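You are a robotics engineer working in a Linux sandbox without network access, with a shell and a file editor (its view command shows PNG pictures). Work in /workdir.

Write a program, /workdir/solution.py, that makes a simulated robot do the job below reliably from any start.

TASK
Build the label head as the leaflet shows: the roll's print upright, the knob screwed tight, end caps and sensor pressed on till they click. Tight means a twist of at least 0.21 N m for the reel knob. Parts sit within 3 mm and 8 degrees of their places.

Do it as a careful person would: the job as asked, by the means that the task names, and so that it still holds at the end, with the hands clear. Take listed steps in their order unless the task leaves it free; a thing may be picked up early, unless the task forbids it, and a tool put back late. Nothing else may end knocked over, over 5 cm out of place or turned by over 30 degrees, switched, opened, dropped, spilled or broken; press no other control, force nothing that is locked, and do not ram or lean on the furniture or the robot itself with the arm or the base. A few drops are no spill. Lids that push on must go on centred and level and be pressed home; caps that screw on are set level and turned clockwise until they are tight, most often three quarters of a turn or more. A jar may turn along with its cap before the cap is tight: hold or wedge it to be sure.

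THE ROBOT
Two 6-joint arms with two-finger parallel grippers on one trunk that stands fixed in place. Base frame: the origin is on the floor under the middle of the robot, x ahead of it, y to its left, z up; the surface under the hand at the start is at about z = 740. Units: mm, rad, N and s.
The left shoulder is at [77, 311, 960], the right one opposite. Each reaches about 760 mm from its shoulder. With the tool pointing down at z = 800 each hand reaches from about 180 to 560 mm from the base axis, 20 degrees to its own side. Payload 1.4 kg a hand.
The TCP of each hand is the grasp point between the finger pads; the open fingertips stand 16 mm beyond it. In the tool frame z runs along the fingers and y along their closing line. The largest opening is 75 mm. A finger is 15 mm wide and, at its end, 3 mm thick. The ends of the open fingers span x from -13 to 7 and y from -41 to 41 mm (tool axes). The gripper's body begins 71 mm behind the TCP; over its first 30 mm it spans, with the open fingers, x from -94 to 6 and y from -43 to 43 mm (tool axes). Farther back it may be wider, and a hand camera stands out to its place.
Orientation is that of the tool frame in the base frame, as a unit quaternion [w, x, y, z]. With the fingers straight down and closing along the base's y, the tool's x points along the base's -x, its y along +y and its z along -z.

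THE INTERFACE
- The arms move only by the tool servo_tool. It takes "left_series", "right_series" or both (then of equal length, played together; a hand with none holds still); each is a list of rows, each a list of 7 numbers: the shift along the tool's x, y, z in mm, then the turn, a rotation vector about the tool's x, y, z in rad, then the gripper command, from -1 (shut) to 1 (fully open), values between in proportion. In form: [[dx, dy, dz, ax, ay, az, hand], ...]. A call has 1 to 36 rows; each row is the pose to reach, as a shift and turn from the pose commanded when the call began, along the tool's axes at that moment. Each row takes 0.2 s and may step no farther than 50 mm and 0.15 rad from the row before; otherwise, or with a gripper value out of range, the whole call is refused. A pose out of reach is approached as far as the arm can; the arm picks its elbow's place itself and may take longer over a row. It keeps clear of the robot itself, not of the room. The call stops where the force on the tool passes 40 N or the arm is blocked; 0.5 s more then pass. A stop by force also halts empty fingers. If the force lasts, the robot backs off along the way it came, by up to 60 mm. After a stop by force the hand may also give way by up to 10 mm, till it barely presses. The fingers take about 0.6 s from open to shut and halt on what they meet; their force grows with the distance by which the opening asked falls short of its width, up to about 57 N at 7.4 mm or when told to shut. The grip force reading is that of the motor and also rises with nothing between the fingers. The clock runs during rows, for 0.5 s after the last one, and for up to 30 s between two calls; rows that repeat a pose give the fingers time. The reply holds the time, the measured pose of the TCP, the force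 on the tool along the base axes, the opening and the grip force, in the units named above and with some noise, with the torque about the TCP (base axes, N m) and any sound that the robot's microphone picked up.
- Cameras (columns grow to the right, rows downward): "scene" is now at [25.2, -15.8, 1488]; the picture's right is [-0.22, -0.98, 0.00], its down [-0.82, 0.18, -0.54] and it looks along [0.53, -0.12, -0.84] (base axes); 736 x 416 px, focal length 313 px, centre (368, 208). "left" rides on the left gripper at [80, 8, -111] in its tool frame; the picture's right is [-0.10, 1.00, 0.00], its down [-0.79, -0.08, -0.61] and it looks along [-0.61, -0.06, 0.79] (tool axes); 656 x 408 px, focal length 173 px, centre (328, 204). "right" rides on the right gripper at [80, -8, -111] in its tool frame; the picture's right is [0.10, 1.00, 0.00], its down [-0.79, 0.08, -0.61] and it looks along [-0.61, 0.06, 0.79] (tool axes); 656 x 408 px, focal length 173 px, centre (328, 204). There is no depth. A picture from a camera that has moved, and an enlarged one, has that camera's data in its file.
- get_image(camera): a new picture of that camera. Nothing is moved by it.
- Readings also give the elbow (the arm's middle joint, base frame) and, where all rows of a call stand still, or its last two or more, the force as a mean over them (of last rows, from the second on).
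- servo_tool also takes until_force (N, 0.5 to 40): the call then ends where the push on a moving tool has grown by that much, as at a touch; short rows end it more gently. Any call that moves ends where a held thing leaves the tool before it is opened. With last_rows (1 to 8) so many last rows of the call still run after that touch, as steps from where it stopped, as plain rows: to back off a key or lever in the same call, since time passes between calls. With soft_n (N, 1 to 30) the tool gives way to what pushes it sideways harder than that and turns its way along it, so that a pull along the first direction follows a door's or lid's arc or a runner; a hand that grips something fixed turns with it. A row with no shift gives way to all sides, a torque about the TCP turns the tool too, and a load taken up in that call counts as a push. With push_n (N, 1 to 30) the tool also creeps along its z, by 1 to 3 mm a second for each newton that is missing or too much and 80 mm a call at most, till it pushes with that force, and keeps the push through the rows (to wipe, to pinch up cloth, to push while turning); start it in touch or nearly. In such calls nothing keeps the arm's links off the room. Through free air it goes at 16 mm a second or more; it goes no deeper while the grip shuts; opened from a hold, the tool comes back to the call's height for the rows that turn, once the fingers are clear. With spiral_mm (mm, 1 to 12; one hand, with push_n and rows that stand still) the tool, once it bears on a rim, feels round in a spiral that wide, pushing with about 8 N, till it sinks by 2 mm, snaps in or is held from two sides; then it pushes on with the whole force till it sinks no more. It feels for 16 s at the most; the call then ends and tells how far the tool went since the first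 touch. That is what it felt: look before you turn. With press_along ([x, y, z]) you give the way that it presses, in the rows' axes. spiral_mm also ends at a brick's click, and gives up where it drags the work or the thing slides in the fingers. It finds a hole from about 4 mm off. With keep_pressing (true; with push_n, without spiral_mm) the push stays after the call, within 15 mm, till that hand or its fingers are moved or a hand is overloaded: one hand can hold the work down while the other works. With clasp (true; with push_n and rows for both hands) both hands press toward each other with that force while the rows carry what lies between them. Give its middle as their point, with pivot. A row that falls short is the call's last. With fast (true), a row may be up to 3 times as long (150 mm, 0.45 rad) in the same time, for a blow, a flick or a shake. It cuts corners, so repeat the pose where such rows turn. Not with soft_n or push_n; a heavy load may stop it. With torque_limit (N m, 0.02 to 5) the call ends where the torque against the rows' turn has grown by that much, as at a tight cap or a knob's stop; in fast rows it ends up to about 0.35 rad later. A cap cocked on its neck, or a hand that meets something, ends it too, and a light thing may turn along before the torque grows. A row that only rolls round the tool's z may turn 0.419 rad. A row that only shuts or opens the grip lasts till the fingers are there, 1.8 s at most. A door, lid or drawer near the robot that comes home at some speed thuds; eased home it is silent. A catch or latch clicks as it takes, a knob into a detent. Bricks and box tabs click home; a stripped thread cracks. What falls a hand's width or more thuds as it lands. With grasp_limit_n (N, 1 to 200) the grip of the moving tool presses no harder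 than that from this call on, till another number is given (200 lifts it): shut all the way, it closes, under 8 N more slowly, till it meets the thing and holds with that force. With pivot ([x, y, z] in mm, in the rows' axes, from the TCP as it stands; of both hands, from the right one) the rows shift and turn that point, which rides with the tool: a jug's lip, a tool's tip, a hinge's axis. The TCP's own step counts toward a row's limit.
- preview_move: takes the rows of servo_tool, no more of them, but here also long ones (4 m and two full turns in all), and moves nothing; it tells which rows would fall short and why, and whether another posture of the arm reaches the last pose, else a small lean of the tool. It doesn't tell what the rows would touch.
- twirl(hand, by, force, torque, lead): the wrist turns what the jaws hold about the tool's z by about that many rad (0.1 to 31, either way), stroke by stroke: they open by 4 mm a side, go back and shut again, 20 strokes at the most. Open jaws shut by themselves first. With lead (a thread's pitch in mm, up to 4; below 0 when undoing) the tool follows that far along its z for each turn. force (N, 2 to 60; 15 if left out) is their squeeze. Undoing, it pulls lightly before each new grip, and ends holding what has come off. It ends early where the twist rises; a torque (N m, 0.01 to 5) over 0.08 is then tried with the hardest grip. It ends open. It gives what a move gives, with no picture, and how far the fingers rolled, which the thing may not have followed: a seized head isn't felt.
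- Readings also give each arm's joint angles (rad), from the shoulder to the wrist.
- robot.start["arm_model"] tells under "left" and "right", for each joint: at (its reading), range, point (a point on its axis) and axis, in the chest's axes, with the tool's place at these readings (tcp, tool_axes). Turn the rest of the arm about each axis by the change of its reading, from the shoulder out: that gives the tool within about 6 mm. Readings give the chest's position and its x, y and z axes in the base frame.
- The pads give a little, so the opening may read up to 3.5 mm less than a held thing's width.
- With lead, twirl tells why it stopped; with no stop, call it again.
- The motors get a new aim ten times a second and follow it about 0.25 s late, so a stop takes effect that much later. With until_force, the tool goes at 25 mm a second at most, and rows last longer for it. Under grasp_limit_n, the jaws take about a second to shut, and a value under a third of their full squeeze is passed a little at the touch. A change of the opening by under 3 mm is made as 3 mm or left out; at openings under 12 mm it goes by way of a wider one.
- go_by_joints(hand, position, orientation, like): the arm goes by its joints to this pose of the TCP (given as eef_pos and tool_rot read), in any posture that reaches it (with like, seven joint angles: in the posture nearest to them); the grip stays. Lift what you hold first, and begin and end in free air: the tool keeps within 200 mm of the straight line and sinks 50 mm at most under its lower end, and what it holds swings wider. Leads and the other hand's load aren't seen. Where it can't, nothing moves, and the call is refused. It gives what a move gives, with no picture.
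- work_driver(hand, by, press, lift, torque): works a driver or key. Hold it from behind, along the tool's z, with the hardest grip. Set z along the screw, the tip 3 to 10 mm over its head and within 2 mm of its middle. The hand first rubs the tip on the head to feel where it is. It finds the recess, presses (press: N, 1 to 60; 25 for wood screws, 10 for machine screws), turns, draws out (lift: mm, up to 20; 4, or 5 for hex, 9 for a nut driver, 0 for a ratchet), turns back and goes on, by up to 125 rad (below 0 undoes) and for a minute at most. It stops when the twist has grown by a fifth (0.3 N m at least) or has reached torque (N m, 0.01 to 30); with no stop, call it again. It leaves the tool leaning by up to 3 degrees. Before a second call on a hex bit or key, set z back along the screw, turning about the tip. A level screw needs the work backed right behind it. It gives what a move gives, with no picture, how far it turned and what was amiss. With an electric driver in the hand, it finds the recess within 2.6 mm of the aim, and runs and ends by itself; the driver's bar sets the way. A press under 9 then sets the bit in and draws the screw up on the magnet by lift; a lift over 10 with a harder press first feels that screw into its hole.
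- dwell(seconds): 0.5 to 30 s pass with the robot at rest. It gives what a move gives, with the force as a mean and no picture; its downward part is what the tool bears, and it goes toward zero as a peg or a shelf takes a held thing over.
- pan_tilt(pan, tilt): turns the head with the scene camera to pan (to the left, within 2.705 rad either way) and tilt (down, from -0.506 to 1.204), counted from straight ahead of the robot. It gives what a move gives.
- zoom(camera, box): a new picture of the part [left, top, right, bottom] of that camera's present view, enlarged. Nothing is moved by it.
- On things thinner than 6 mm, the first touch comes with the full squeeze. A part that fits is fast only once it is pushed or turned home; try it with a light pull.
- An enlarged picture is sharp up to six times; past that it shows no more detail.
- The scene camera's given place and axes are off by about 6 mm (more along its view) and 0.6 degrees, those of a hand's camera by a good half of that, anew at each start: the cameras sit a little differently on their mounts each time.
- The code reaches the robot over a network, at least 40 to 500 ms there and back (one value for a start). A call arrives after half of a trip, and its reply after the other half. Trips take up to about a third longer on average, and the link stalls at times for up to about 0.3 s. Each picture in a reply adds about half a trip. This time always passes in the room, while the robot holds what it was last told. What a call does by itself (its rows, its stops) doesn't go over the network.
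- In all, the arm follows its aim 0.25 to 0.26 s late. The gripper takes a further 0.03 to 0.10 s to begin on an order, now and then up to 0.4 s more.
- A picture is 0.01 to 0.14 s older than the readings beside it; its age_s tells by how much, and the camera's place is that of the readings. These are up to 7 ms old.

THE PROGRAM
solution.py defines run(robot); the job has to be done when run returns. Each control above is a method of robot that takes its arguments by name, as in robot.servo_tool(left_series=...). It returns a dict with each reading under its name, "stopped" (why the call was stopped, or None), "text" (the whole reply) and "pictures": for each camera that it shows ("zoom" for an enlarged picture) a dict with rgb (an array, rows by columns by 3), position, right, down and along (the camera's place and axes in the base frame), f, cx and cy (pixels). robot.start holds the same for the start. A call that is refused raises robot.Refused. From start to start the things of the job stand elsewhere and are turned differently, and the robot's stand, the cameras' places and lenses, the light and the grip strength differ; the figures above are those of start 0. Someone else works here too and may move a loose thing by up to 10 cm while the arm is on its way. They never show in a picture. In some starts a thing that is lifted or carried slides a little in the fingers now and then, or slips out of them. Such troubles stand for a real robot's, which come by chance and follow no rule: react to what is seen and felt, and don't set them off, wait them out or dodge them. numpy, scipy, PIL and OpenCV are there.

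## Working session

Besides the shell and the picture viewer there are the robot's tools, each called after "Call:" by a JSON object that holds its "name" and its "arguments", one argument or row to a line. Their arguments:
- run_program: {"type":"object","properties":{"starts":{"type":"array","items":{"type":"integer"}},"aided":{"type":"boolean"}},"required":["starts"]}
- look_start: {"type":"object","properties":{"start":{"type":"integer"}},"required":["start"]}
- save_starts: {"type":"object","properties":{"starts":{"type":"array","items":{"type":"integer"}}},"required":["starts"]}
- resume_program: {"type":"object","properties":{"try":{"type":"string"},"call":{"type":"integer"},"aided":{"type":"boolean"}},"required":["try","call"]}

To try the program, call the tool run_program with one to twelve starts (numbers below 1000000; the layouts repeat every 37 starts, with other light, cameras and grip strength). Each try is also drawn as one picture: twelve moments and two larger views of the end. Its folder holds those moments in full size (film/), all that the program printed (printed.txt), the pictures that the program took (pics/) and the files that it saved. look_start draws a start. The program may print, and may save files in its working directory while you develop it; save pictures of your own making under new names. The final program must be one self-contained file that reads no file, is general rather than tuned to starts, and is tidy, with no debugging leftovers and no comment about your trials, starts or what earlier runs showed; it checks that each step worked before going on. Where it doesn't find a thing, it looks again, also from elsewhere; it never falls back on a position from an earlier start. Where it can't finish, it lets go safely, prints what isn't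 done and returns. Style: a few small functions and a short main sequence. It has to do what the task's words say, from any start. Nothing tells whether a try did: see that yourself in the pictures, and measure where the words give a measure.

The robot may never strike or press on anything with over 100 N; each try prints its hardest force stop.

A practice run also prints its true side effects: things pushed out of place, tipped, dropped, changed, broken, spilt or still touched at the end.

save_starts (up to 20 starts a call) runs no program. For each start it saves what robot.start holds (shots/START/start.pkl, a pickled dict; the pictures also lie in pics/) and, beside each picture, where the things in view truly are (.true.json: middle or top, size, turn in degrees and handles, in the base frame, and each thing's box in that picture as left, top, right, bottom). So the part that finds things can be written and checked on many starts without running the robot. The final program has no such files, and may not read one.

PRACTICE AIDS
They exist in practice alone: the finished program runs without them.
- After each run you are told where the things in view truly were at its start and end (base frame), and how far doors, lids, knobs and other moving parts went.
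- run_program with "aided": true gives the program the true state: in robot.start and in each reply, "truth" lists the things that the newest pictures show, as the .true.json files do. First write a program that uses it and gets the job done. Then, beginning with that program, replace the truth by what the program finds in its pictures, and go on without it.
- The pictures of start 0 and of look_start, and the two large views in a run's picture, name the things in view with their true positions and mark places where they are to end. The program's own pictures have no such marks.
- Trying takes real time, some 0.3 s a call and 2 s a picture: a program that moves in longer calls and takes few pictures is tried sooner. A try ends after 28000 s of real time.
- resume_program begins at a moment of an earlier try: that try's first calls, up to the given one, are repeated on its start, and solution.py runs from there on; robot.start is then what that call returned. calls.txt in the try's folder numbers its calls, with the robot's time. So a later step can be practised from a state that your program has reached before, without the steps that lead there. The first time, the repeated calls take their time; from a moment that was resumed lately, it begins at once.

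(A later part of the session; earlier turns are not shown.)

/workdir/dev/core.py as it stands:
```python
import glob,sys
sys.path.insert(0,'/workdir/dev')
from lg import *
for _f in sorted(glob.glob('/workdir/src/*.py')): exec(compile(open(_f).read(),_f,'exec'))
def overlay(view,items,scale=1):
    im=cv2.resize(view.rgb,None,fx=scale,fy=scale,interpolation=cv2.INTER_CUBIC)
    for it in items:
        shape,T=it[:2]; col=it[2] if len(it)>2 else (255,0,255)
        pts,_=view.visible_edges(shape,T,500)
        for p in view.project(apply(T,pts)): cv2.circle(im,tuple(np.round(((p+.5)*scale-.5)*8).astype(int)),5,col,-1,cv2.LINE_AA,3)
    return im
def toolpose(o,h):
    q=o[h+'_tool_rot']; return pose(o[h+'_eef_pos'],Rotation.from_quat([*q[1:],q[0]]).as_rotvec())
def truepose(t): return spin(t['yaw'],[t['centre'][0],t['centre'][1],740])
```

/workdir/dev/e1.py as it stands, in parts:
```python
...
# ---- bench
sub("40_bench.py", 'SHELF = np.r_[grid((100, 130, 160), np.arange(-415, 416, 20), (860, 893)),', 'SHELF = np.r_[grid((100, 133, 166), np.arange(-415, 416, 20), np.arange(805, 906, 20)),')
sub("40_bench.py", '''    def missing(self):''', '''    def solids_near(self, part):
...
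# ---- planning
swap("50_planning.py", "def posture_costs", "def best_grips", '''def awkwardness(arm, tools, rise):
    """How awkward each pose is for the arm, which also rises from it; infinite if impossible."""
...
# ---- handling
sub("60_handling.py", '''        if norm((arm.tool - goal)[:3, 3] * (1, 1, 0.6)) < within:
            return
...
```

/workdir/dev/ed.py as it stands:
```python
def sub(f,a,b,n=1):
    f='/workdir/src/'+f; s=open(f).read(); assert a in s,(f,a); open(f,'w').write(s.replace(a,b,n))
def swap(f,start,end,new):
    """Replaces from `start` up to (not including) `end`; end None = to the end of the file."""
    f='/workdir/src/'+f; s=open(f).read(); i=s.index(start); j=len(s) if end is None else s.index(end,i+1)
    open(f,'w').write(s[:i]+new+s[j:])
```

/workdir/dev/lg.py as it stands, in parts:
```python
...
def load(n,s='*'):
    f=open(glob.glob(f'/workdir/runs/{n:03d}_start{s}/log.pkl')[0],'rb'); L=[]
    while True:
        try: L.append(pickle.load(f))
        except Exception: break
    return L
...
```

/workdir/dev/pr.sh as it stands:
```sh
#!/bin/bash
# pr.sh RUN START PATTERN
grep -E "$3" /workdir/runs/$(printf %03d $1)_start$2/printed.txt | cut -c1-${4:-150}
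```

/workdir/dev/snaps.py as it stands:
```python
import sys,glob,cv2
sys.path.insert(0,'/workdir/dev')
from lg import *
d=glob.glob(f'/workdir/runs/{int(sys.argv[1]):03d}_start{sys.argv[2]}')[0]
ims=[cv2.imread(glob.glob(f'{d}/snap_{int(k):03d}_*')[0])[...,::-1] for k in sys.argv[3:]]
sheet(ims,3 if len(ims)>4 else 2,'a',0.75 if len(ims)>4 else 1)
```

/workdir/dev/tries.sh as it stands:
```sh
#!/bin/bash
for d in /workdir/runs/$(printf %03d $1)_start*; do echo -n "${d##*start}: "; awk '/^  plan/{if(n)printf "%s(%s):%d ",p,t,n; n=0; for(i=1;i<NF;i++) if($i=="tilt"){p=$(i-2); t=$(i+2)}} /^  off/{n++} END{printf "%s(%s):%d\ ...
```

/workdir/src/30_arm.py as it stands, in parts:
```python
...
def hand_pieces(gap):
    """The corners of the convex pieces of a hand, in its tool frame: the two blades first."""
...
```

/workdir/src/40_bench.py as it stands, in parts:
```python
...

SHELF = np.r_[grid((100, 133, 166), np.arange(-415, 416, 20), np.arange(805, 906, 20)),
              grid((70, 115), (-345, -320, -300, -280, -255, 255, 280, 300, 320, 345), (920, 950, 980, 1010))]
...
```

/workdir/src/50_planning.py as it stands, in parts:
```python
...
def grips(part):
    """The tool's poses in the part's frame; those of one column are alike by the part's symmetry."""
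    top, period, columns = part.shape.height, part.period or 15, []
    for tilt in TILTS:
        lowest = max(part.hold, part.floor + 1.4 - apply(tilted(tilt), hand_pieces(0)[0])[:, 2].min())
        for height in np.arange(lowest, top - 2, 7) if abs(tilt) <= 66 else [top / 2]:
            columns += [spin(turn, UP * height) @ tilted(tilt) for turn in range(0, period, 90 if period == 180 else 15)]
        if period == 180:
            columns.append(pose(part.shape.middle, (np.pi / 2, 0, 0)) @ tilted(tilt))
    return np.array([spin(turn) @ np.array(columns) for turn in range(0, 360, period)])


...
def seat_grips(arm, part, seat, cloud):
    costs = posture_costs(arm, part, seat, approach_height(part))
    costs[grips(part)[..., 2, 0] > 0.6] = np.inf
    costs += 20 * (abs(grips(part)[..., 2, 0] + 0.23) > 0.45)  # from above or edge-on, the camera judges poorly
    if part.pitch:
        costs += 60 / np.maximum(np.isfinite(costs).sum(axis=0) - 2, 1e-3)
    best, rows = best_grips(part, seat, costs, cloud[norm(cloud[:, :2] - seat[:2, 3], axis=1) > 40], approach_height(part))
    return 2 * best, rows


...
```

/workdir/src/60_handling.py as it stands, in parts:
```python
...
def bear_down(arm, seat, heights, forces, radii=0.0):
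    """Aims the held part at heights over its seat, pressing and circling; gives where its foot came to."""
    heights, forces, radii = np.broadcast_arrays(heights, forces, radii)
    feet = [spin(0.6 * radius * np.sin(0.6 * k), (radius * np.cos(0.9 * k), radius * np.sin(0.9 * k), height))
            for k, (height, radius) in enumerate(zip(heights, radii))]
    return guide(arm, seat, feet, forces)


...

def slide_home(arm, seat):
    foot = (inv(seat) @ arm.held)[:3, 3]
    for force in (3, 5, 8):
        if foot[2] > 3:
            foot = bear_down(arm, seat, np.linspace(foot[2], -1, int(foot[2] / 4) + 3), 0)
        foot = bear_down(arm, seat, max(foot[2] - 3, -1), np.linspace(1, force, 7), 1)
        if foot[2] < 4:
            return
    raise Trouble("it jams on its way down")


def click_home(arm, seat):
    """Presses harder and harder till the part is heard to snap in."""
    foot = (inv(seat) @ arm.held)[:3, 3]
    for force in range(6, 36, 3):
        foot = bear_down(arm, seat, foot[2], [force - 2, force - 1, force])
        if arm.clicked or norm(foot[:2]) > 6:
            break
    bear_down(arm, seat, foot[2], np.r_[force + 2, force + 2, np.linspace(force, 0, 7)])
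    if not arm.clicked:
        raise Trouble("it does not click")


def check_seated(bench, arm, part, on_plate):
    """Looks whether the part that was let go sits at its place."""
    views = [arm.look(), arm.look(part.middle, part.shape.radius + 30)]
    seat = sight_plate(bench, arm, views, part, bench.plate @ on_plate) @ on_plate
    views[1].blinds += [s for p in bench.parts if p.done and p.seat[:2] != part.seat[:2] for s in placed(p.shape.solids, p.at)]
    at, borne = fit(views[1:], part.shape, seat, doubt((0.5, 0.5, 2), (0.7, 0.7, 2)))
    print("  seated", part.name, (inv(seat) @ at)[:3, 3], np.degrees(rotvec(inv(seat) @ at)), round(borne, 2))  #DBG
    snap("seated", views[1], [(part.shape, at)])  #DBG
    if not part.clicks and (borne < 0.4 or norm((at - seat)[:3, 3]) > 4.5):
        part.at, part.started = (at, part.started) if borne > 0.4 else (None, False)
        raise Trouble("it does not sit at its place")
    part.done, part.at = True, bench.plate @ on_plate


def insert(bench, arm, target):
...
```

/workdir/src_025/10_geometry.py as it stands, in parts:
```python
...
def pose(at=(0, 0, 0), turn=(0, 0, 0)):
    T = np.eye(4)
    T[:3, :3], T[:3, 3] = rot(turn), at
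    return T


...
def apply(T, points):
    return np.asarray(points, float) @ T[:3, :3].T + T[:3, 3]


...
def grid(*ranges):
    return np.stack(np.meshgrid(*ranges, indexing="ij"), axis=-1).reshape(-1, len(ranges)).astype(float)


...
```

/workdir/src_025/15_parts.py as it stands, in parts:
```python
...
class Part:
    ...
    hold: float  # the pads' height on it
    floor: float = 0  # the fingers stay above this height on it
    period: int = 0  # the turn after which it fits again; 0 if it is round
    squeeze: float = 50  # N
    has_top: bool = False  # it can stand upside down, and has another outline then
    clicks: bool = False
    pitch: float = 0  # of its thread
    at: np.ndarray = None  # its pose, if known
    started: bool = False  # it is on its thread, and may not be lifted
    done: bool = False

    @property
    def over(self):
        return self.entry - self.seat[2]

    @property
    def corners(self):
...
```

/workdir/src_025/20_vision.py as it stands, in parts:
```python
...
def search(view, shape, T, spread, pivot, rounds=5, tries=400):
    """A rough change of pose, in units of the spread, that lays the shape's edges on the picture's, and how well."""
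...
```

```bash
cd /workdir && cat > dev/e2.py <<'EOF'
import sys; sys.path.insert(0, "dev")
from ed import *
sub("50_planning.py", "top, period, columns = part.shape.height, part.period or 15, []", "top, period, columns = part.shape.height, part.period or 6, []")
sub("50_planning.py", "for turn in range(0, period, 90 if period == 180 else 15)]", "for turn in range(0, period, 90 if period == 180 else 10)]")
sub("50_planning.py", "costs += 60 / np.maximum(np.isfinite(costs).sum(axis=0) - 2, 1e-3)", "costs += 150 / np.maximum(np.isfinite(costs).sum(axis=0) - 5, 1e-3)  # it needs room to swing")
EOF
python dev/e2.py && dev/mk.sh && (python dev/plansim.py 1 4 10 3 15 0:1 2:1 5:1 > /tmp/a.txt 2>&1 &  python dev/plansim.py 6:2 7:2 8:2 9:2 11:2 12:2 13:2 14:2 > /tmp/b.txt 2>&1; wait); cat /tmp/a.txt /tmp/b.txt
```

```text
1 16s l36(15) l24(7) l24(7) l24(27) l57(47)l36(19) l-12(4) r24(55)l36(15) r36(15) r42(21) r42(22) r24(9) r-36(17)l30(10)
4 38s l0(0) l-6(1) l0(0) l-6(9) r24(7) l-6(1) r18(5) r0(0) l36(15) r0(0)l12(2) l42(24) r12(1)r48(16)r18(4)
10 30s l-6(1)r0(0) l0(0)r0(0) r0(0) l30(7)r6(9) l0(0)r24(7) l48(18)r-12(3) r24(7) DRAG:cap@736r64/-0.9/180 r54(24)r-6(3) r54(84) r42(29) r42(43) r48(16)r30(10)
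3 18s r18(4) l0(0)r18(4) l0(0)r18(4) r42(34) r0(2) r24(7) DRAG:cap@607r32/0.0/-80 r36(19) r18(4) r0(0) r12(3) r0(0) r48(16)r12(2)
15 25s r24(7) l30(10) l30(11) l30(36) l42(14)r12(4) r36(16) r30(11) r30(11) r0(0) r12(3) r0(0) r30(7)l-39(16)r12(2)
0:1 18s r24(10) l30(10) l30(11) l-12(2)r30(29) l18(2)r18(7) l57(28)r0(0) l0(0)r18(5) r-6(2) r42(22) r6(2) r0(0) r-39(26)r12(2)
2:1 21s l0(0)r0(0) r30(13) r0(0) r-6(10) l0(0)r0(2) l30(11) r-6(3) r24(7) r0(0) r12(3) r-12(7) r18(3)l48(16)r12(2)
5:1 31s l0(0) l-12(4) l0(0) l0(9) l18(4) l0(0) r-6(1) r0(0) r0(0) r12(3) l24(20) r0(0)r-39(16)l6(1)
6:2 21s l-6(2) l-6(2) l-6(1) l30(22) l24(7) l0(0) r42(21) r30(10) r42(21) r30(15) r12(2) r42(14)l48(16)l6(1)
7:2 25s l0(0) l0(0) l0(0) l12(11) l36(19) l24(7) r0(0) r42(22) r24(7) r12(2) r12(2) DRAG:sensor@621r40/0.0/-160 r30(30)r-39(16)r6(1)
8:2 17s r24(7) l30(11) r18(5) r36(28) r0(1) l24(7) r24(7) r-12(15) r0(0) r30(11) r6(2) r-39(18)r6(1)
9:2 31s l-12(2) l0(0) l36(15) l0(9) l12(4) l0(0) r24(7) r0(0) r0(0) r12(3) r0(0) r-6(1)r-39(16)l6(1)
11:2 25s l0(0)r30(10) l0(0)r30(11) r36(15) l42(14)r36(37) r0(3) l42(34) r0(0) r18(4) r51(21)r0(0) r12(3) r0(0) r-39(16)r12(2)
12:2 20s l36(15) r30(11) r51(32)r30(11) l36(42) l24(4)r24(7) l24(9) r42(22) r0(0) r0(0) r12(2) r0(0) r51(20)r48(16)r12(2)
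13:2 22s l30(10) l42(25) r18(5) l42(39) r18(5) l30(11) FAIL:cap@683 r-12(6) r0(0) r12(2) r30(17) r0(0)l48(16)r12(2)
14:2 22s l-6(2) l30(11) r0(0) l51(20)r-6(9) l24(7) r24(9) r0(0) r24(7) r30(10) r42(26) l60(37)r18(4) r-39(16)r6(1)
```

```bash
cd /workdir && cat > dev/e3.py <<'EOF'
import sys; sys.path.insert(0, "dev")
from ed import *
sub("50_planning.py", "part.period or 6, []", "part.period or 5, []")
sub("50_planning.py", "90 if period == 180 else 10)]", "90 if period == 180 else 5)]")
sub("50_planning.py", "costs += 150 / np.maximum(np.isfinite(costs).sum(axis=0) - 5, 1e-3)", "costs += 180 / np.maximum(np.isfinite(costs).sum(axis=0) - 6, 1e-3)")
EOF
python dev/e3.py && dev/mk.sh && (python dev/plansim.py 1 4 10 > /tmp/a.txt 2>&1 &  python dev/plansim.py 15 9:2 5:1 > /tmp/b.txt 2>&1; wait); cat /tmp/a.txt /tmp/b.txt
```

```text
1 22s l36(15) l24(7) l24(7) l24(27) l57(67)l36(19) l-12(4) r24(55)l36(15) r36(15) r42(21) r42(22) r24(9) r-36(17)l30(10)
4 50s l0(0) l-6(1) l0(0) l0(9) r24(7) l-6(1) r18(5) r-6(0) l36(15) r0(0)l12(2) l42(24) r12(1)r48(16)r18(4)
10 29s l-6(1)r0(0) l6(0)r0(0) r0(0) l30(7)r6(9) l0(0)r24(7) l48(18)r-12(3) r24(7) DRAG:cap@736r64/-0.9/180 r54(24)r-6(3) r57(84) r42(29) r42(43) r48(16)r30(10)
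15 22s r24(7) l30(10) l30(11) r42(36) l42(14)r12(4) r36(16) r30(11) r30(11) r0(0) r0(1) r0(0) r30(7)l-39(16)r12(2)
9:2 26s l-12(2) l0(0) l36(15) l0(9) l18(4) l0(0) r24(7) r0(0) r0(0) r6(1) r0(0) r-6(1)r-39(16)l6(1)
5:1 34s l0(0) l-12(4) l0(0) l0(9) l18(4) l0(0) r-6(1) r0(0) r0(0) r12(2) l24(20) r0(0)r-39(16)l6(1)
```

Call:
{"name": "run_program", "arguments": {
  "starts": [1,4]
}}

```text
start 1: the program ran to its end; ended at 1795 s after 804 calls; force stops 3, the hardest at 44 N; side effects: none; picture: runs/029_start1/film.png
truly, at the start (base frame, mm): label head plate middle [571.0, 58.0, 786.0], turned -78.0 degrees; reel hub middle [646.0, 406.0, 762.0], turned 5.0 degrees; narrow label roll middle [441.0, 288.0, 760.0], turned -156.0 degrees; reel disc middle [383.0, 1.0, 747.0], turned 155.0 degrees; guide roller middle [712.0, 90.0, 761.0], turned -103.0 degrees; guide roller middle [378.0, 90.0, 761.0], turned 125.0 degrees; drive roller middle [438.0, -261.0, 761.0], turned -50.0 degrees; card core middle [638.0, -345.0, 761.0], turned 161.0 degrees; peel block middle [588.0, -264.0, 761.0], turned 86.0 degrees; reel knob middle [430.0, 133.0, 748.0], turned 139.0 degrees; end cap middle [627.0, -251.0, 747.0], turned -158.0 degrees; end cap middle [562.0, -429.0, 747.0], turned -60.0 degrees; gap sensor middle [480.0, -374.0, 749.0], turned 155.0 degrees
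truly, at the end (base frame, mm): label head plate middle [345.0, 18.0, 786.0], turned -79.0 degrees; reel hub middle [347.0, 110.0, 781.0], turned -58.0 degrees; narrow label roll middle [347.0, 109.0, 782.0], turned -121.0 degrees; reel disc middle [347.0, 111.0, 811.0], turned -135.0 degrees; guide roller middle [381.0, 38.0, 780.0], turned -157.0 degrees; guide roller middle [295.0, 39.0, 780.0], turned 85.0 degrees; drive roller middle [378.0, -21.0, 780.0], turned -80.0 degrees; card core middle [400.0, -78.0, 780.0], turned -53.0 degrees; peel block middle [320.0, -89.0, 777.0], turned 101.0 degrees; reel knob middle [347.0, 110.0, 827.0], turned 40.0 degrees; end cap middle [295.0, 39.0, 808.0], turned 30.0 degrees; end cap middle [382.0, 38.0, 808.0], turned 115.0 degrees; gap sensor middle [306.0, -20.0, 780.0], turned 102.0 degrees
.......................................................................................................................................................................................................................................................................................................................................................................................................................................................................................................................................................................................................................................................................................................................................................................................................................................................................................................................................................................................................................................................................................................................................................................................................................................................................................................................................................................................................................................................................................................................................................................................................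............................................................................................................................................................................................................................................................................................................................................................................................................................................................................................................................................................................................................................................................................................................................................................................................................................................................................................................................................................................................

start 4: the program ran to its end; ended at 1083 s after 626 calls; force stops 0; side effects: none; picture: runs/029_start4/film.png
truly, at the start (base frame, mm): label head plate middle [456.0, 32.0, 786.0], turned 8.0 degrees; reel hub middle [302.0, 219.0, 762.0], turned -93.0 degrees; narrow label roll middle [271.0, 335.0, 760.0], turned 32.0 degrees; reel disc middle [407.0, 249.0, 747.0], turned 163.0 degrees; guide roller middle [481.0, -96.0, 761.0], turned -152.0 degrees; guide roller middle [417.0, 355.0, 761.0], turned -91.0 degrees; drive roller middle [310.0, -278.0, 761.0], turned 56.0 degrees; card core middle [385.0, -214.0, 761.0], turned 30.0 degrees; peel block middle [293.0, -177.0, 761.0], turned 141.0 degrees; reel knob middle [497.0, 170.0, 748.0], turned -131.0 degrees; end cap middle [418.0,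 -144.0, 747.0], turned -154.0 degrees; end cap middle [375.0, -333.0, 747.0], turned -42.0 degrees; gap sensor middle [547.0, -424.0, 749.0], turned 141.0 degrees
truly, at the end (base frame, mm): label head plate middle [456.0, 32.0, 786.0], turned 8.0 degrees; reel hub middle [364.0, 39.0, 781.0], turned -80.0 degrees; narrow label roll middle [363.0, 39.0, 782.0], turned 57.0 degrees; reel disc middle [364.0, 40.0, 811.0], turned 174.0 degrees; guide roller middle [439.0, 70.0, 780.0], turned 166.0 degrees; guide roller middle [432.0, -16.0, 780.0], turned 160.0 degrees; drive roller middle [497.0, 63.0, 780.0], turned -171.0 degrees; card core middle [556.0, 82.0, 780.0], turned 19.0 degrees; peel block middle [561.0, 1.0, 777.0], turned -172.0 degrees; reel knob middle [364.0, 39.0, 827.0], turned -164.0 degrees; end cap middle [432.0, -17.0, 808.0], turned -63.0 degrees; end cap middle [438.0, 70.0, 808.0], turned 85.0 degrees; gap sensor middle [492.0, -9.0, 780.0], turned -172.0 degrees
...........................................................................................................................................................................................................................................................................................................................................................................................................................................................................................................................................................................................................................................................................................................................................................................................................................................................................................................................................................................................................................................................................................................................................................................................................................................................................................................................................................................................................................................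........................................................................................................................................................................................................................................................................................................................................................................................................................................................................................................................................................................................................................................................................................................................................................................................................................................................................................................................................................................................................................................................................................................................................................
```

```bash
cd /workdir && dev/pr.sh 29 1 "plan|Another|STOPPED|find plate|hidden" 210; dev/tries.sh 29
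```

```text
  find plate [568.6  54.1 757.8] 0.93
  find plate [568.5  54.1 740.1] 0.95
  find plate [568.6  54.1 740. ] 0.95
  plan reel hub left tilt 36 36 h 24 cost 15.1 0.0 from [644. 401. 740.] to [570. 146. 759.]
  plan label roll left tilt 24 24 h 20 cost 7.0 0.0 from [439. 285. 740.] to [571. 146. 762.]
  plan reel disc left tilt 24 24 h 12 cost 6.8 0.0 from [380.  -1. 740.] to [571. 147. 803.]
  plan reel knob left tilt 24 24 h 9 cost 26.7 0.0 from [428. 130. 740.] to [571. 147. 818.]
    STOPPED stopped in row 4 (left hand): the torque grew by the amount asked; the commanded pose is now the measured one oints allow a turn about the tool's z of: [1.222, -2.967] | chest position: [0.0, -0.0, 
    STOPPED stopped in row 18 (left hand): the torque grew by the amount asked; the commanded pose is now the measured one left joints allow a turn about the tool's z of: [1.222, -2.967] | chest position: [0.1,
    STOPPED stopped in row 2 (left hand): the torque grew by the amount asked; the commanded pose is now the measured one  | left joints allow a turn about the tool's z of: [0.524, -0.873] | chest position: [0.
  plan back guide roller left tilt 54 54 h 32 cost 54.1 33.1 from [709.  86. 740.] to [ 396. -132.  740.]
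  find plate [568.2  54.5 740.2] 0.95
  plan back guide roller left tilt 36 36 h 25 cost 19.1 0.0 from [ 401. -138.  740.] to [605.  74. 759.]
  plan front guide roller left tilt -12 -12 h 18 cost 3.7 0.0 from [376.  88. 740.] to [520.  73. 759.]
  plan back end cap right tilt -6 -6 h 8 cost 0.8 29.2 from [ 558. -434.  740.] to [396. -12. 740.]
  find plate [568.2  54.5 740. ] 0.94
  plan back end cap left tilt 36 36 h 9 cost 15.2 0.0 from [397. -11. 740.] to [605.  74. 801.]
  plan front end cap right tilt 24 24 h 8 cost 53.8 17.3 from [ 623. -255.  739.] to [396.  92. 740.]
  loose front end cap hidden
  loose front end cap hidden
  find plate [568.1  54.5 740.1] 0.95
  plan front end cap left tilt -6 -6 h 8 cost 2.9 0.0 from [395.  93. 740.] to [518.  75. 801.]
  plan card core right tilt 36 36 h 20 cost 20.6 0.0 from [ 634. -349.  740.] to [625. -43. 759.]
    STOPPED stopped in row 5 (right hand): the held thing left the tool; the commanded pose is now the measured one 11.9] | right joints allow a turn about the tool's z of: [1.745, -2.443] | chest position: [0.
Another try (card core): it slipped out of the fingers.
  find plate [568.1  54.5 740. ] 0.95
  plan drag card core right [-50.   0.   0.] [[-0.87, 0.14, 0.46], [0.12, 0.99, -0.07], [-0.47, 0.0, -0.88]] 1
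  find plate [568.1  54.5 740. ] 0.95
  plan drag card core right [-47.  17.   0.] [[-0.81, 0.47, 0.36], [0.43, 0.88, -0.19], [-0.41, 0.0, -0.91]] 0
  find plate [568.1  54.5 740. ] 0.95
  plan card core right tilt 0 0 h 21 cost 0.8 64.4 from [ 584. -354.  757.] to [414. -10. 756.]
  find plate [568.1  54.5 740. ] 0.95
  plan card core right tilt 48 -42 h 20 cost 15.8 34.6 from [412. -12. 756.] to [ 396. -112.  740.]
  find plate [568.1  54.5 740. ] 0.95
  plan card core right tilt 42 42 h 20 cost 20.6 0.0 from [ 396. -112.  740.] to [625. -42. 759.]
  plan drive roller right tilt 42 42 h 18 cost 21.6 0.0 from [ 434. -265.  741.] to [604.  17. 759.]
Another try (drive roller): it jams on its way down.
    STOPPED stopped in row 4 (right hand): the force on the tool passed its limit at 44 N (the readings are from after the stop); the commanded pose is now the measured one est axes: [[1.0, 0.0001, 0.0], [-0.00
Another try (drive roller): something is in the way of the right hand.
    STOPPED stopped in row 5 (right hand): the force on the tool passed its limit at 42 N (the readings are from after the stop); the commanded pose is now the measured one est axes: [[1.0, 0.0001, 0.0], [-0.00
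Another try (drive roller): something is in the way of the right hand.
    STOPPED stopped in row 3 (right hand): the force on the tool passed its limit at 41 N (the readings are from after the stop); the commanded pose is now the measured one 0.0] | chest axes: [[1.0, 0.0002, 0.0
Another try (drive roller): something is in the way of the right hand.
  find plate [569.   57.  738.5] 0.0
  find plate [341.6  15.6 741.5] 0.95
  plan drive roller right tilt 6 6 h 25 cost 26.8 0.0 from [397.   8. 740.] to [375. -24. 759.]
Another try (drive roller): it is no longer where it was.
  find plate [341.6  15.6 740.1] 0.95
  plan drive roller right tilt 6 6 h 25 cost 26.0 0.0 from [403.  10. 740.] to [375. -24. 759.]
  plan peel block right tilt 18 18 h 18 cost 9.0 0.0 from [ 584. -267.  741.] to [317. -94. 756.]
  plan gap sensor right tilt -39 51 h 22 cost 16.1 15.7 from [ 466. -400.  749.] to [508.  88. 740.]
  find plate [341.6  15.6 739.9] 0.97
  plan gap sensor left tilt 12 12 h 22 cost 1.7 0.0 from [508.  89. 740.] to [303. -22. 756.]
1: hub(36):2 roll(24):1 disc(24):1 knob(24):1 roller(36):1 roller(-12):1 cap(36):1 cap(-6):1 core(42):1 roller(42):1 roller(6):1 block(18):1 sensor(12):4
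4: hub(0):1 roll(0):1 disc(0):1 knob(0):1 roller(18):1 roller(0):1 cap(18):1 cap(0):1 core(36):1 roller(12):1 block(30):2 sensor(18):2
```

```bash
cd /workdir && f=runs/029_start1/printed.txt; n=$(grep -n "plan drive roller" $f | head -1 | cut -d: -f1); sed -n "$n,+62p" $f | cut -c1-150; echo; n=$(grep -n "plan card core" $f | head -1 | cut -d: -f1); sed -n "$n,+14p" $f | cut -c1-150
```

```text
  plan drive roller right tilt 42 42 h 18 cost 21.6 0.0 from [ 434. -265.  741.] to [604.  17. 759.]
    travel [1.  2.5 2.4] 372 618 825 -2.0
  loose drive roller [ 0.7 -3.2 -1.5] 0.85
    snap 109 loose call 605
    settle [-0.38 -0.15 -1.36] [0.23 0.12 0.3 ] [-0.5 -0.2  0.7]
  loose drive roller [ 0.6  0.1 -0.5] 0.86
    snap 110 loose call 608
  grip 31.9 30.7
  held drive roller [ 0.2   1.13 -1.87] [ 0.25 -1.45 -0.17] 1.5 0.85 0.85
    snap 111 held call 610
    travel [-0.1 -3.2  0.1] 623 369 825 -2.0
  held drive roller [ 1.2  -0.02 -1.59] [-0.02 -0.31  0.05] 0.1 0.78 0.84
    snap 112 held call 614
  plate [-1.13  0.23 -0.14] [-0.   -0.01  0.09] 0.89
    snap 113 wide call 614
    settle [-0.11 -1.78 -0.97] [0.18 0.27 0.03] [-0.8  0.1 -0.1]
    settle [ 0.71 -0.27 -0.4 ] [ 0.04  0.12 -0.06] [-0.4  0.5  0.5]
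  held drive roller [ 0.08 -0.08  0.33] [ 0.1  -2.23 -0.03] 0.3 0.84 0.84
    snap 114 held call 618
  plate [ 0.    0.59 -0.09] [-0.   -0.02 -0.02] 0.94
    snap 115 wide call 618
  off (0, 0) [-1.   -1.18 -0.8 ] [-2.11  0.18 -0.2 ] 0.65
    settle [ 0.05  0.94 -0.33] [-0.2  -0.03 -0.23] [-3.3 -2.3  0.6]
  bear 32.5 3.0 [ 0.53 -1.35 24.81] [-0.26  0.18 -0.24] [2.5 1.  0. ] False
  bear -1.0 0 [-1.4 -2.7 18.8] [-0.61  0.3  -0.27] [-0.2  0.2  5.2] False
  bear 15.8 3.0 [ 0.73 -0.7  16.82] [-0.24  0.4   0.05] [-1.2 -1.9  1.4] False
  bear -1.0 0 [ 0.32 -1.9  16.2 ] [-0.59  0.45  0.17] [-2.6 -1.3  3.3] False
  bear 13.2 5.0 [ 0.75 -0.53 14.23] [-0.13  0.39  0.06] [ 0.4 -0.7  2.8] False
  bear -1.0 0 [ 0.2  -1.76 14.69] [-0.63  0.34  0.22] [-3.5 -2.4  3.3] False
  bear 11.7 8.0 [ 0.82  0.49 10.65] [0.25 0.59 0.34] [-3.2 -2.   7.3] False
Another try (drive roller): it jams on its way down.
    travel [-10.4 -33.1 -12.5] 448 602 855 0.8
  held drive roller [-0.77 -0.11  0.24] [  0.42 -10.57  -0.22] 0.2 0.82 0.82
    snap 116 held call 630
    settle [ -7.68 -30.62  25.51] [5.92 4.57 0.18] [-11.7 -17.5  20.2]
    STOPPED stopped in row 4 (right hand): the force on the tool passed its limit at 44 N (the readings are from after the stop); the commanded pose i
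    settle [ -9.04 -34.68  26.86] [6.85 5.74 1.62] [ 1.2 -2.7  0.2]
    settle [ -8.44 -32.21  23.94] [5.64 5.46 0.45] [ -7.5 -10.8  18.8]
Another try (drive roller): something is in the way of the right hand.
    travel [-13.6 -26.7 -14.2] 449 420 800 -37.9
  held drive roller [-0.68  0.1   0.42] [-0.66 -4.19  0.38] 0.2 0.83 0.83
    snap 117 held call 637
    settle [-11.67 -25.27  24.28] [ 4.37  4.54 -2.53] [ -7.7 -15.   13.2]
    STOPPED stopped in row 5 (right hand): the force on the tool passed its limit at 42 N (the readings are from after the stop); the commanded pose i
    settle [-13.09 -28.78  24.91] [ 5.39  6.09 -3.56] [ 1.5 -1.7  2.5]
    settle [-12.59 -27.2   21.01] [ 4.61  4.45 -2.59] [-4.  -7.1 14.4]
Another try (drive roller): something is in the way of the right hand.
    travel [-22.5 -24.8 -12.1] 449 416 800 -29.8
  held drive roller [-1.34  0.05  1.46] [-1.1  -7.63  0.43] 0.1 0.75 0.75
    snap 118 held call 644
    settle [-16.48 -24.65  22.82] [ 4.24  4.75 -2.72] [ -8.4 -12.7   8.6]
    settle [-15.23 -23.63  20.39] [ 5.17  5.29 -2.76] [ -9.4 -16.7  20.5]
    STOPPED stopped in row 3 (right hand): the force on the tool passed its limit at 41 N (the readings are from after the stop); the commanded pose i
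    settle [-19.96 -27.03  22.43] [ 5.49  6.91 -3.97] [-1.1 -0.6 -1.4]
Another try (drive roller): something is in the way of the right hand.
    travel [7.2 3.7 0.5] 452 420 800 -66.4
  held drive roller [-0.66  0.07  0.79] [-0.62 -7.01  0.13] 0.1 0.73 0.73
    snap 119 held call 651
    settle [0.13 2.23 6.41] [-0.53 -0.1   0.15] [-0.2  0.2  4.2]
    settle [0.31 2.04 6.3 ] [-0.59  0.06  0.15] [ 0.3 -0.1  4.4]
    settle [0.32 2.04 6.11] [-0.49  0.01  0.14] [-1.2  0.   4.4]
  down [-0.02  3.48 12.99] [ 0.4  0.7 12.2]
    travel [ -4.9   5.9 -11. ] 228 451 800 -8.2

  plan card core right tilt 36 36 h 20 cost 20.6 0.0 from [ 634. -349.  740.] to [625. -43. 759.]
    travel [ 2.7  0.9 -1.1] 228 507 855 -10.1
    travel [-2.3 -1.9  1.7] 571 228 800 -0.4
  loose card core [ 2.4  0.5 -0.3] 0.94
    snap 85 loose call 485
    settle [0.8  0.09 1.2 ] [ 0.17  0.23 -0.04] [-0.4  0.   0.1]
  loose card core [-0.2  0.6  0.5] 0.85
    snap 86 loose call 488
  grip 32.9 31.2
  held card core [-0.81  1.11  0.58] [ 0.17  0.11 -0.12] 1.2 0.7 0.75
    snap 87 held call 490
    STOPPED stopped in row 5 (right hand): the held thing left the tool; the commanded pose is now the measured one 11.9] | right joints allow a turn 
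Another try (card core): it slipped out of the fingers.
    travel [-0.3 -2.6 -1.6] 228 586 800 -53.8
  find plate [568.1  54.5 740. ] 0.95
```

```bash
cd /workdir && grep -H "slipped" runs/0*/printed.txt | cut -c1-120; grep -H "jams\|not click\|not sit\|not go on\|not come tight" runs/0*/printed.txt | cut -c1-120; grep -n "grip 3[23]\.[0-9] " runs/02[569]*/printed.txt | cut -c1-80 | head -30
```

```text
runs/022_start12/printed.txt:The back guide roller: it slipped out of the fingers; trying again.
runs/022_start12/printed.txt:The peel block: it slipped out of the fingers; trying again.
runs/022_start15/printed.txt:The reel knob: it slipped out of the fingers; trying again.
runs/026_start10/printed.txt:Another try (card core): it slipped out of the fingers.
runs/028_start10/printed.txt:Another try (card core): it slipped out of the fingers.
runs/029_start1/printed.txt:Another try (card core): it slipped out of the fingers.
runs/029_start4/printed.txt:Another try (front end cap): it slipped out of the fingers.
runs/029_start4/printed.txt:Another try (peel block): it slipped out of the fingers.
runs/015_start4/printed.txt:TROUBLE back end cap it does not click [312]
runs/020_start19/printed.txt:The gap sensor: it does not go on; trying again.
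runs/022_start14/printed.txt:The reel knob: it does not go on; trying again.
runs/022_start14/printed.txt:The gap sensor: it does not go on; trying again.
runs/022_start15/printed.txt:The reel knob: it does not go on; trying again.
runs/026_start15/printed.txt:Another try (gap sensor): it does not go on.
runs/029_start1/printed.txt:Another try (drive roller): it jams on its way down.
runs/025_start16/printed.txt:404:  grip 32.9 31.9
runs/025_start16/printed.txt:495:  grip 33.6 33.4
runs/025_start16/printed.txt:512:  grip 33.6 33.2
runs/026_start10/printed.txt:564:  grip 32.9 31.3
runs/026_start10/printed.txt:580:  grip 32.9 32.0
runs/026_start10/printed.txt:688:  grip 33.6 33.5
runs/026_start14/printed.txt:360:  grip 32.9 32.2
runs/026_start14/printed.txt:475:  grip 33.6 33.3
runs/026_start15/printed.txt:421:  grip 32.9 31.5
runs/026_start15/printed.txt:526:  grip 33.6 33.2
runs/026_start3/printed.txt:441:  grip 32.9 32.0
runs/026_start3/printed.txt:534:  grip 33.6 33.3
runs/026_start4/printed.txt:367:  grip 32.9 32.4
runs/026_start6/printed.txt:462:  grip 32.9 31.6
runs/026_start6/printed.txt:579:  grip 33.6 33.3
runs/026_start8/printed.txt:399:  grip 32.9 32.0
runs/026_start8/printed.txt:510:  grip 33.6 33.3
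runs/029_start1/printed.txt:447:  grip 32.9 31.2
runs/029_start1/printed.txt:490:  grip 32.9 32.2
runs/029_start1/printed.txt:509:  grip 32.9 31.2
runs/029_start1/printed.txt:527:  grip 32.9 32.2
runs/029_start1/printed.txt:693:  grip 33.6 33.4
runs/029_start4/printed.txt:387:  grip 32.9 31.7
runs/029_start4/printed.txt:579:  grip 33.6 33.5
```

```bash
cd /workdir && for f in runs/022_start12 runs/022_start15 runs/026_start10 runs/029_start4; do grep -B3 "slipped" $f/printed.txt | cut -c1-130; done; dev/pr.sh 29 4 "plan|Another" 130 | tail -14
```

```text
  held back guide roller [0.29 1.55 0.05] [-0.16  0.04 -0.01] 0.92 0.92
    snap 43 held call 405
    STOPPED stopped in row 1 (left hand): the held thing left the tool; the commanded pose is now the measured one 4.1] | left joi
The back guide roller: it slipped out of the fingers; trying again.
--
  held peel block [ 0.1   0.3  -0.55] [ 0.24  0.22 -0.27] 0.93 0.94
    snap 104 held call 592
    STOPPED stopped in row 5 (right hand): the held thing left the tool; the commanded pose is now the measured one 9] | right joi
The peel block: it slipped out of the fingers; trying again.
  range 70 -45
  stroke -45 6.7 [  7.28 -15.09 -12.03] 0.02 [-2.3 -2.2 -3.4] 30.8
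  stroke -45 6.3 [  8.69 -12.08  -6.11] 0.0 [3.  3.2 0.5] 30.8
The reel knob: it slipped out of the fingers; trying again.
  held card core [ 0.05 -0.12  0.05] [ 0.09  0.18 -0.07] 0.1 0.82 0.81
    snap 103 held call 622
    STOPPED stopped in row 4 (right hand): the held thing left the tool; the commanded pose is now the measured one 0] | right joi
Another try (card core): it slipped out of the fingers.
  held front end cap [-0.11  0.51 -0.02] [0.42 0.35 0.  ] 0.5 0.73 0.73
    snap 67 held call 337
    STOPPED stopped in row 4 (right hand): the held thing left the tool; the commanded pose is now the measured one  | right joint
Another try (front end cap): it slipped out of the fingers.
--
  held peel block [-3.24  0.38  4.67] [-0.22  6.56  0.16] 0.9 0.9 0.9
    snap 102 held call 472
    STOPPED stopped in row 10 (left hand): the held thing left the tool; the commanded pose is now the measured one ] | left joint
Another try (peel block): it slipped out of the fingers.
Another try (front end cap): it slipped out of the fingers.
  plan front end cap right tilt 0 0 h 8 cost 0.0 0.0 from [ 429. -156.  740.] to [450. -24. 801.]
  plan card core left tilt 36 36 h 20 cost 15.1 0.0 from [ 403. -221.  740.] to [573.  75. 759.]
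  plan drive roller right tilt 0 0 h 18 cost 0.0 15.7 from [ 328. -285.  740.] to [280. -16. 740.]
  plan drive roller left tilt 12 12 h 18 cost 1.7 0.0 from [279. -16. 740.] to [514.  56. 759.]
  plan peel block right tilt 30 30 h 18 cost 18.7 0.0 from [ 311. -183.  740.] to [578.  -4. 756.]
Another try (peel block): something is in the way of the right hand.
  plan peel block left tilt 42 42 h 18 cost 24.1 0.0 from [ 311. -185.  739.] to [578.  -6. 756.]
Another try (peel block): it slipped out of the fingers.
  plan peel block right tilt 48 -42 h 18 cost 15.8 25.0 from [488. -97. 749.] to [ 432. -232.  740.]
  plan peel block right tilt 30 30 h 18 cost 11.0 0.0 from [ 432. -234.  740.] to [578.  -6. 756.]
  plan gap sensor right tilt 12 12 h 24 cost 1.2 48.1 from [ 551. -450.  749.] to [ 400. -424.  749.]
  plan gap sensor right tilt -39 51 h 22 cost 16.0 17.8 from [ 402. -423.  749.] to [ 408. -156.  740.]
  plan gap sensor right tilt 18 18 h 22 cost 3.8 0.0 from [ 408. -156.  740.] to [509. -16. 756.]
```

```bash
cd /workdir && f=runs/029_start4/printed.txt; n=$(grep -n "plan peel block" $f | head -1 | cut -d: -f1); sed -n "$n,+26p" $f | cut -c1-150; cat dev/lg.py | head -30
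```

```text
  plan peel block right tilt 30 30 h 18 cost 18.7 0.0 from [ 311. -183.  740.] to [578.  -4. 756.]
    travel [ 2.1 -0.4  1.1] 228 513 825 -7.8
    travel [0.5 3.6 2. ] 275 231 800 -1.7
  loose peel block [-0.4 -1.8 -0.7] 0.93
    snap 99 loose call 455
    STOPPED None ched as far as the arm can: row 2 (row 2: the arm would meet the robot's body; short by 4.0 mm and 0.0 rad) | right joints allow a tu
    STOPPED None ched as far as the arm can: row 1 (row 1: the arm would meet the robot's body; short by 6.0 mm and 0.0 rad) | right joints allow a tu
    settle [ 0.88  1.87 34.66] [-0.29  0.31  0.4 ] [0.3 0.5 0.4]
    STOPPED None ched as far as the arm can: row 1 (row 1: the arm would meet the robot's body; short by 7.0 mm and 0.0 rad) | right joints allow a tu
    settle [ 0.88  1.87 34.66] [-0.29  0.31  0.4 ] [ 0.8 -0.1  0.4]
    STOPPED None ched as far as the arm can: row 1 (row 1: the arm would meet the robot's body; short by 8.0 mm and 0.0 rad) | right joints allow a tu
    settle [ 0.88  1.78 34.66] [-0.32  0.33  0.26] [-0.7  0.3  0.7]
Another try (peel block): something is in the way of the right hand.
    travel [-1.8 -0.  -0.1] 228 273 800 -5.9
  find plate [472.9  24.9 740.1] 0.97
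  plan peel block left tilt 42 42 h 18 cost 24.1 0.0 from [ 311. -185.  739.] to [578.  -6. 756.]
    travel [ 3.1 -1.2  2.8] 543 228 800 -2.0
  loose peel block [ 2.2 -5.6  6.3] 0.98
    snap 100 loose call 467
    settle [ 0.61 -0.96  0.94] [-0.09  0.14  0.02] [-0.3  0.2  0.7]
  loose peel block [0.3 0.6 0.6] 0.85
    snap 101 loose call 470
  grip 51.8 51.3
  held peel block [-3.24  0.38  4.67] [-0.22  6.56  0.16] 0.9 0.9 0.9
    snap 102 held call 472
    STOPPED stopped in row 10 (left hand): the held thing left the tool; the commanded pose is now the measured one ] | left joints allow a turn about
Another try (peel block): it slipped out of the fingers.
import pickle,glob,numpy as np,cv2
np.set_printoptions(precision=2,suppress=True,linewidth=200)
def load(n,s='*'):
    f=open(glob.glob(f'/workdir/runs/{n:03d}_start{s}/log.pkl')[0],'rb'); L=[]
    while True:
        try: L.append(pickle.load(f))
        except Exception: break
    return L
def pics(L): return [(i,k,p) for i,l in enumerate(L) for k,p in l[2].get('pictures',{}).items()]
def sheet(ims,cols,name,scale=1):
    H=max(m.shape[0] for m in ims);W=max(m.shape[1] for m in ims)
    rows=-(-len(ims)//cols);S=np.zeros((rows*H,cols*W,3),np.uint8)
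    for i,m in enumerate(ims): S[i//cols*H:i//cols*H+m.shape[0],i%cols*W:i%cols*W+m.shape[1]]=m
    if scale!=1: S=cv2.resize(S,None,fx=scale,fy=scale,interpolation=cv2.INTER_AREA)
    cv2.imwrite('/workdir/pics/'+name+'.png',S[...,::-1])
def plot(rows,name='a',W=1300,H=150):
    ims=[]
    for title,series in rows:
        im=np.full((H,W,3),255,np.uint8); lo=min(np.nanmin(s) for s in series); hi=max(np.nanmax(s) for s in series)+1e-9
        for s,c in zip(series,[(0,0,0),(255,0,0),(0,0,255),(0,160,0),(200,120,0)]):
            p=np.c_[50+np.arange(len(s))*(W-60)/max(1,len(s)-1),H-8-(np.array(s)-lo)/(hi-lo)*(H-16)].astype(np.int32)
            cv2.polylines(im,[p],False,c,1,cv2.LINE_AA)
            for q in p: cv2.circle(im,tuple(q),1,c,-1)
        cv2.putText(im,f'{hi:.1f}',(0,12),0,.4,(0,0,0));cv2.putText(im,f'{lo:.1f}',(0,H-4),0,.4,(0,0,0));cv2.putText(im,title,(0,H//2),0,.4,(0,0,200)); im[-1]=128
        ims.append(im)
    sheet(ims,1,name)
```

```bash
cd /workdir && python dev/snaps.py 29 4 99 100 101 102 && cat > dev/t12.py <<'EOF'
exec(open('/workdir/dev/core.py').read()); exec(open('/workdir/dev/lg.py').read())
import re
for n,s in ((29,4),(26,4)):
  L=load(n,s)
  seen=set()
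  for i,l in enumerate(L):
    if l[0]=='servo_tool' and "robot's body" in l[2]['text']:
        side='left' if 'left_series' in l[1] else 'right'
        w,*xyz=l[2][side+'_tool_rot']; T=pose(l[2][side+'_eef_pos'],Rotation.from_quat([*xyz,w]).as_rotvec())
        key=tuple(np.round(T[:3,3]/15))
        if key in seen: continue
        seen.add(key)
        cam=apply(T,hand_pieces(30)[-1])
        print(n,i,side,T[:3,3],'z',T[:3,2],'cam',cam.min(0),cam.max(0), 'elbow',l[2][side+'_elbow'], re.search("row \d+: the arm would[^)]*",l[2]['text']).group(0))
EOF
python dev/t12.py 2>/dev/null | head -20
```

```text
29 456 right [ 290.4 -166.3  806.1] z [ 0.41 -0.28 -0.87] cam [ 154.98 -118.5   855.45] [217.64 -51.61 891.31] elbow [101.9, -266.2, 1222.1] row 2: the arm would meet the robot's body; short by 4.0 mm and 0.0 rad
26 431 right [ 290.9 -166.3  804. ] z [ 0.41 -0.28 -0.87] cam [ 155.43 -118.46  853.31] [218.08 -51.61 889.03] elbow [104.0, -264.2, 1221.0] row 2: the arm would meet the robot's body; short by 4.0 mm and 0.0 rad
```

View /workdir/pics/a.png

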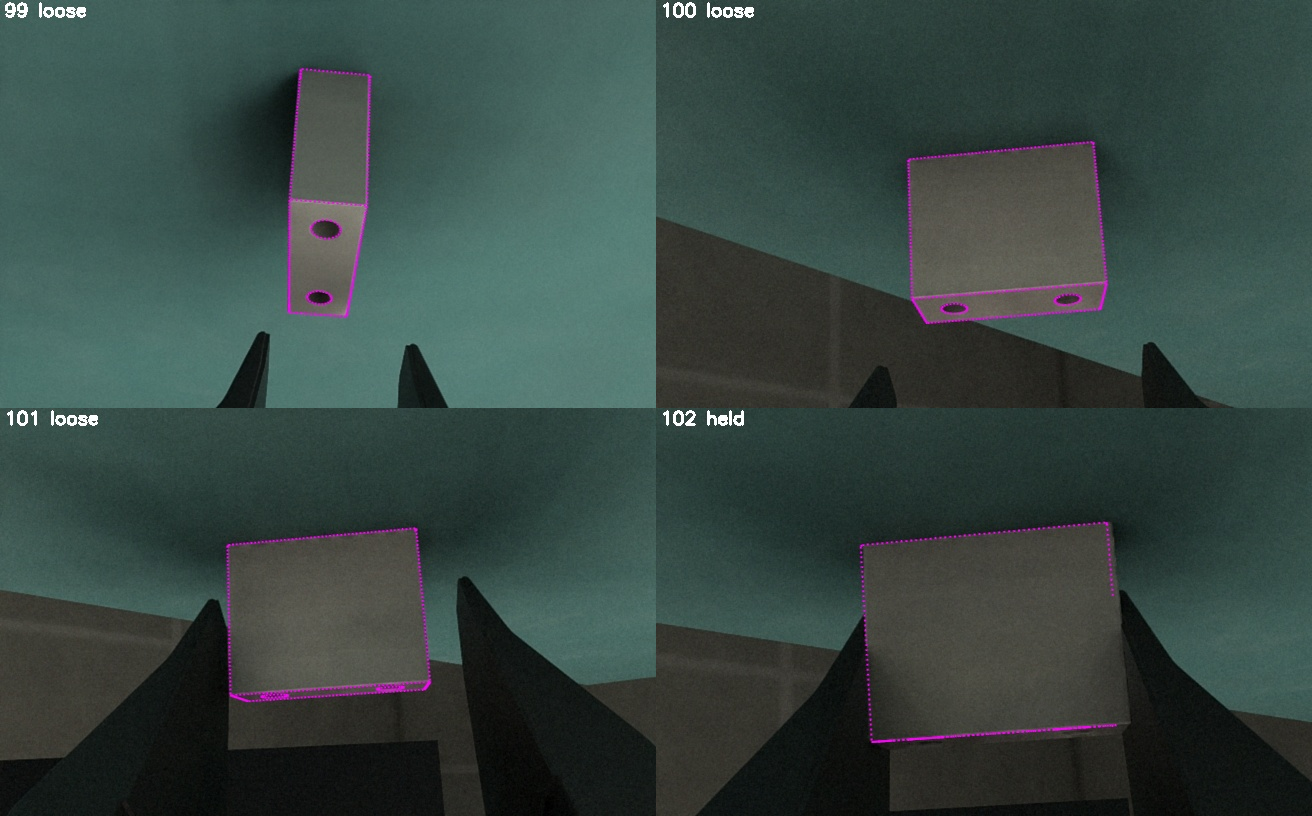

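```bash
cd /workdir && cat > dev/e4.py <<'EOF'
import sys; sys.path.insert(0, "dev")
from ed import *
sub("40_bench.py", "SHELF = np.r_[grid((100, 133, 166), np.arange(-415, 416, 20), np.arange(805, 906, 20)),",
 "SHELF = np.r_[grid([168], np.arange(-420, 421, 15), np.arange(805, 906, 10)), grid((100, 134), np.arange(-420, 421, 20), (860, 900)),")
sub("15_parts.py", "# it is on its thread, and may not be lifted", "# it is on its pin or thread, and lifting it would lift the plate")
swap("60_handling.py", "def slide_home", "def check_seated", '''def slide_home(arm, seat):
    """Slides the held part down its pin, as far as a light push takes it."""
    foot = (inv(seat) @ arm.held)[:3, 3]
    for force in (3, 5, 8):
        if foot[2] > 3:
            foot = bear_down(arm, seat, np.linspace(foot[2], -1, int(foot[2] / 4) + 3), 0)
        foot = bear_down(arm, seat, max(foot[2] - 3, -1), np.linspace(1, force, 7), 1)
        if foot[2] < 4:
            break


def click_home(arm, seat):
    """Presses harder and harder till the part is heard to snap in."""
    foot = (inv(seat) @ arm.held)[:3, 3]
    for force in range(6, 36, 3):
        foot = bear_down(arm, seat, foot[2], [force - 2, force - 1, force])
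        if arm.clicked or norm(foot[:2]) > 6:
            break
    bear_down(arm, seat, foot[2], np.r_[force + 2, force + 2, np.linspace(force, 0, 7)])


''')
EOF
python dev/e4.py; sed -n '/^def check_seated/,$p' src/60_handling.py; grep -h "seated" runs/02[569]*/printed.txt | grep -v snap | awk '{print}' | sed 's/  */ /g' | sort | awk '{print}' | cut -c1-80 | head -150 | awk 'BEGIN{FS="[][]"} {split($2,a," "); n=$1; if(!(n in lo)||a[3]<lo[n])lo[n]=a[3]; if(!(n in hi)||a[3]>hi[n])hi[n]=a[3]; r=sqrt(a[1]^2+a[2]^2); if(r>rr[n])rr[n]=r; b=$5+0; if(!(n in bo)||b<bo[n])bo[n]=b} END{for(n in lo) print n, "z",lo[n],hi[n],"r",rr[n],"borne",bo[n]}'
```

```text
def check_seated(bench, arm, part, on_plate):
    """Looks whether the part that was let go sits at its place."""
    views = [arm.look(), arm.look(part.middle, part.shape.radius + 30)]
    seat = sight_plate(bench, arm, views, part, bench.plate @ on_plate) @ on_plate
    views[1].blinds += [s for p in bench.parts if p.done and p.seat[:2] != part.seat[:2] for s in placed(p.shape.solids, p.at)]
    at, borne = fit(views[1:], part.shape, seat, doubt((0.5, 0.5, 2), (0.7, 0.7, 2)))
    print("  seated", part.name, (inv(seat) @ at)[:3, 3], np.degrees(rotvec(inv(seat) @ at)), round(borne, 2))  #DBG
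    snap("seated", views[1], [(part.shape, at)])  #DBG
    if not part.clicks and (borne < 0.4 or norm((at - seat)[:3, 3]) > 4.5):
        part.at, part.started = (at, part.started) if borne > 0.4 else (None, False)
        raise Trouble("it does not sit at its place")
    part.done, part.at = True, bench.plate @ on_plate


def insert(bench, arm, target):
    part, on_plate = arm.load, inv(bench.plate) @ target
    arm.clicked = False
    if part.started:
        seat = sight_both(bench, arm) @ on_plate
    else:
        travel(bench, arm, shifted(target @ arm.grip, UP * approach_height(part)), rest=1)
        seat = engage(bench, arm, on_plate)
    if part.pitch:
        screw(bench, arm, seat)
    else:
        slide_home(arm, seat)
    if part.clicks:
        click_home(arm, seat)
    let_go(arm, min(approach_height(part) + 10, RISE))
    check_seated(bench, arm, part, on_plate)


 seated peel block  z -0.23 0.69 r 0.818841 borne 0.95
 seated back guide roller  z -0.97 0.94 r 1.61645 borne 0.74
 seated reel disc  z 0.24 2.63 r 1.10571 borne 0.75
 seated reel hub  z 0. 1.45 r 0.847231 borne 0.79
 seated front guide roller  z -1.02 0.96 r 0.68884 borne 0.67
 seated label roll  z -0.46 0.94 r 1.3228 borne 0.67
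 seated reel knob  z -0.66 0.79 r 0.788543 borne 0.91
 seated card core  z -0.21 0.25 r 1.1353 borne 0.89
 seated back end cap  z -0.54 0.5 r 0.756042 borne 0.74
 seated front end cap  z -0.13 1.12 r 0.86209 borne 0.73
 seated gap sensor  z 0.09 1.87 r 1.29035 borne 0.73
 seated drive roller  z -1.2 -0. r 0.920272 borne 0.88
```

```bash
cd /workdir && cat > dev/t13.py <<'EOF'
exec(open('/workdir/dev/lg.py').read())
import os
for d in sorted(glob.glob('/workdir/runs/0[12]*_start*')):
    if not os.path.exists(d+'/calls.txt') or 'held thing left' not in open(d+'/printed.txt').read() or '028' in d: continue
    n,s=int(d.split('/')[-1][:3]),d.split('start')[-1]
    L=load(n,s)
    for i,l in enumerate(L):
        if l[0]=='servo_tool' and 'held thing left' in (l[2]['stopped'] or ''):
            side='left' if 'left_series' in l[1] else 'right'
            j=max(k for k in range(i) if L[k][0]=='servo_tool' and 'grasp_limit_n' in L[k][1])
            p0=np.array(L[j][2][side+'_eef_pos'])
            print(n,s,i,[(L[k][0][:4],round(L[k][2]['t']-L[j][2]['t'],1),(np.array(L[k][2].get(side+'_eef_pos',p0))-p0).round().tolist()) for k in range(j+1,i+1) if 't' in L[k][2]], l[2].get('heard'))
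EOF
python dev/t13.py
```

```text
22 12 407 [('serv', 2.3, [-4.0, -1.0, 42.0]), ('serv', 3.1, [-3.0, 0.0, 45.0])] None
22 12 594 [('serv', 2.4, [-4.0, -2.0, 42.0]), ('serv', 4.1, [5.0, -36.0, 56.0])] None
26 10 623 [('serv', 3.1, [-3.0, -1.0, 47.0])] None
29 1 492 [('serv', 2.9, [-1.0, 1.0, 42.0]), ('serv', 6.3, [12.0, 78.0, 89.0])] None
29 4 338 [('serv', 1.7, [-4.0, -1.0, 47.0])] None
29 4 474 [('serv', 1.8, [0.0, 4.0, 40.0]), ('serv', 5.6, [242.0, 160.0, 54.0])] None
```

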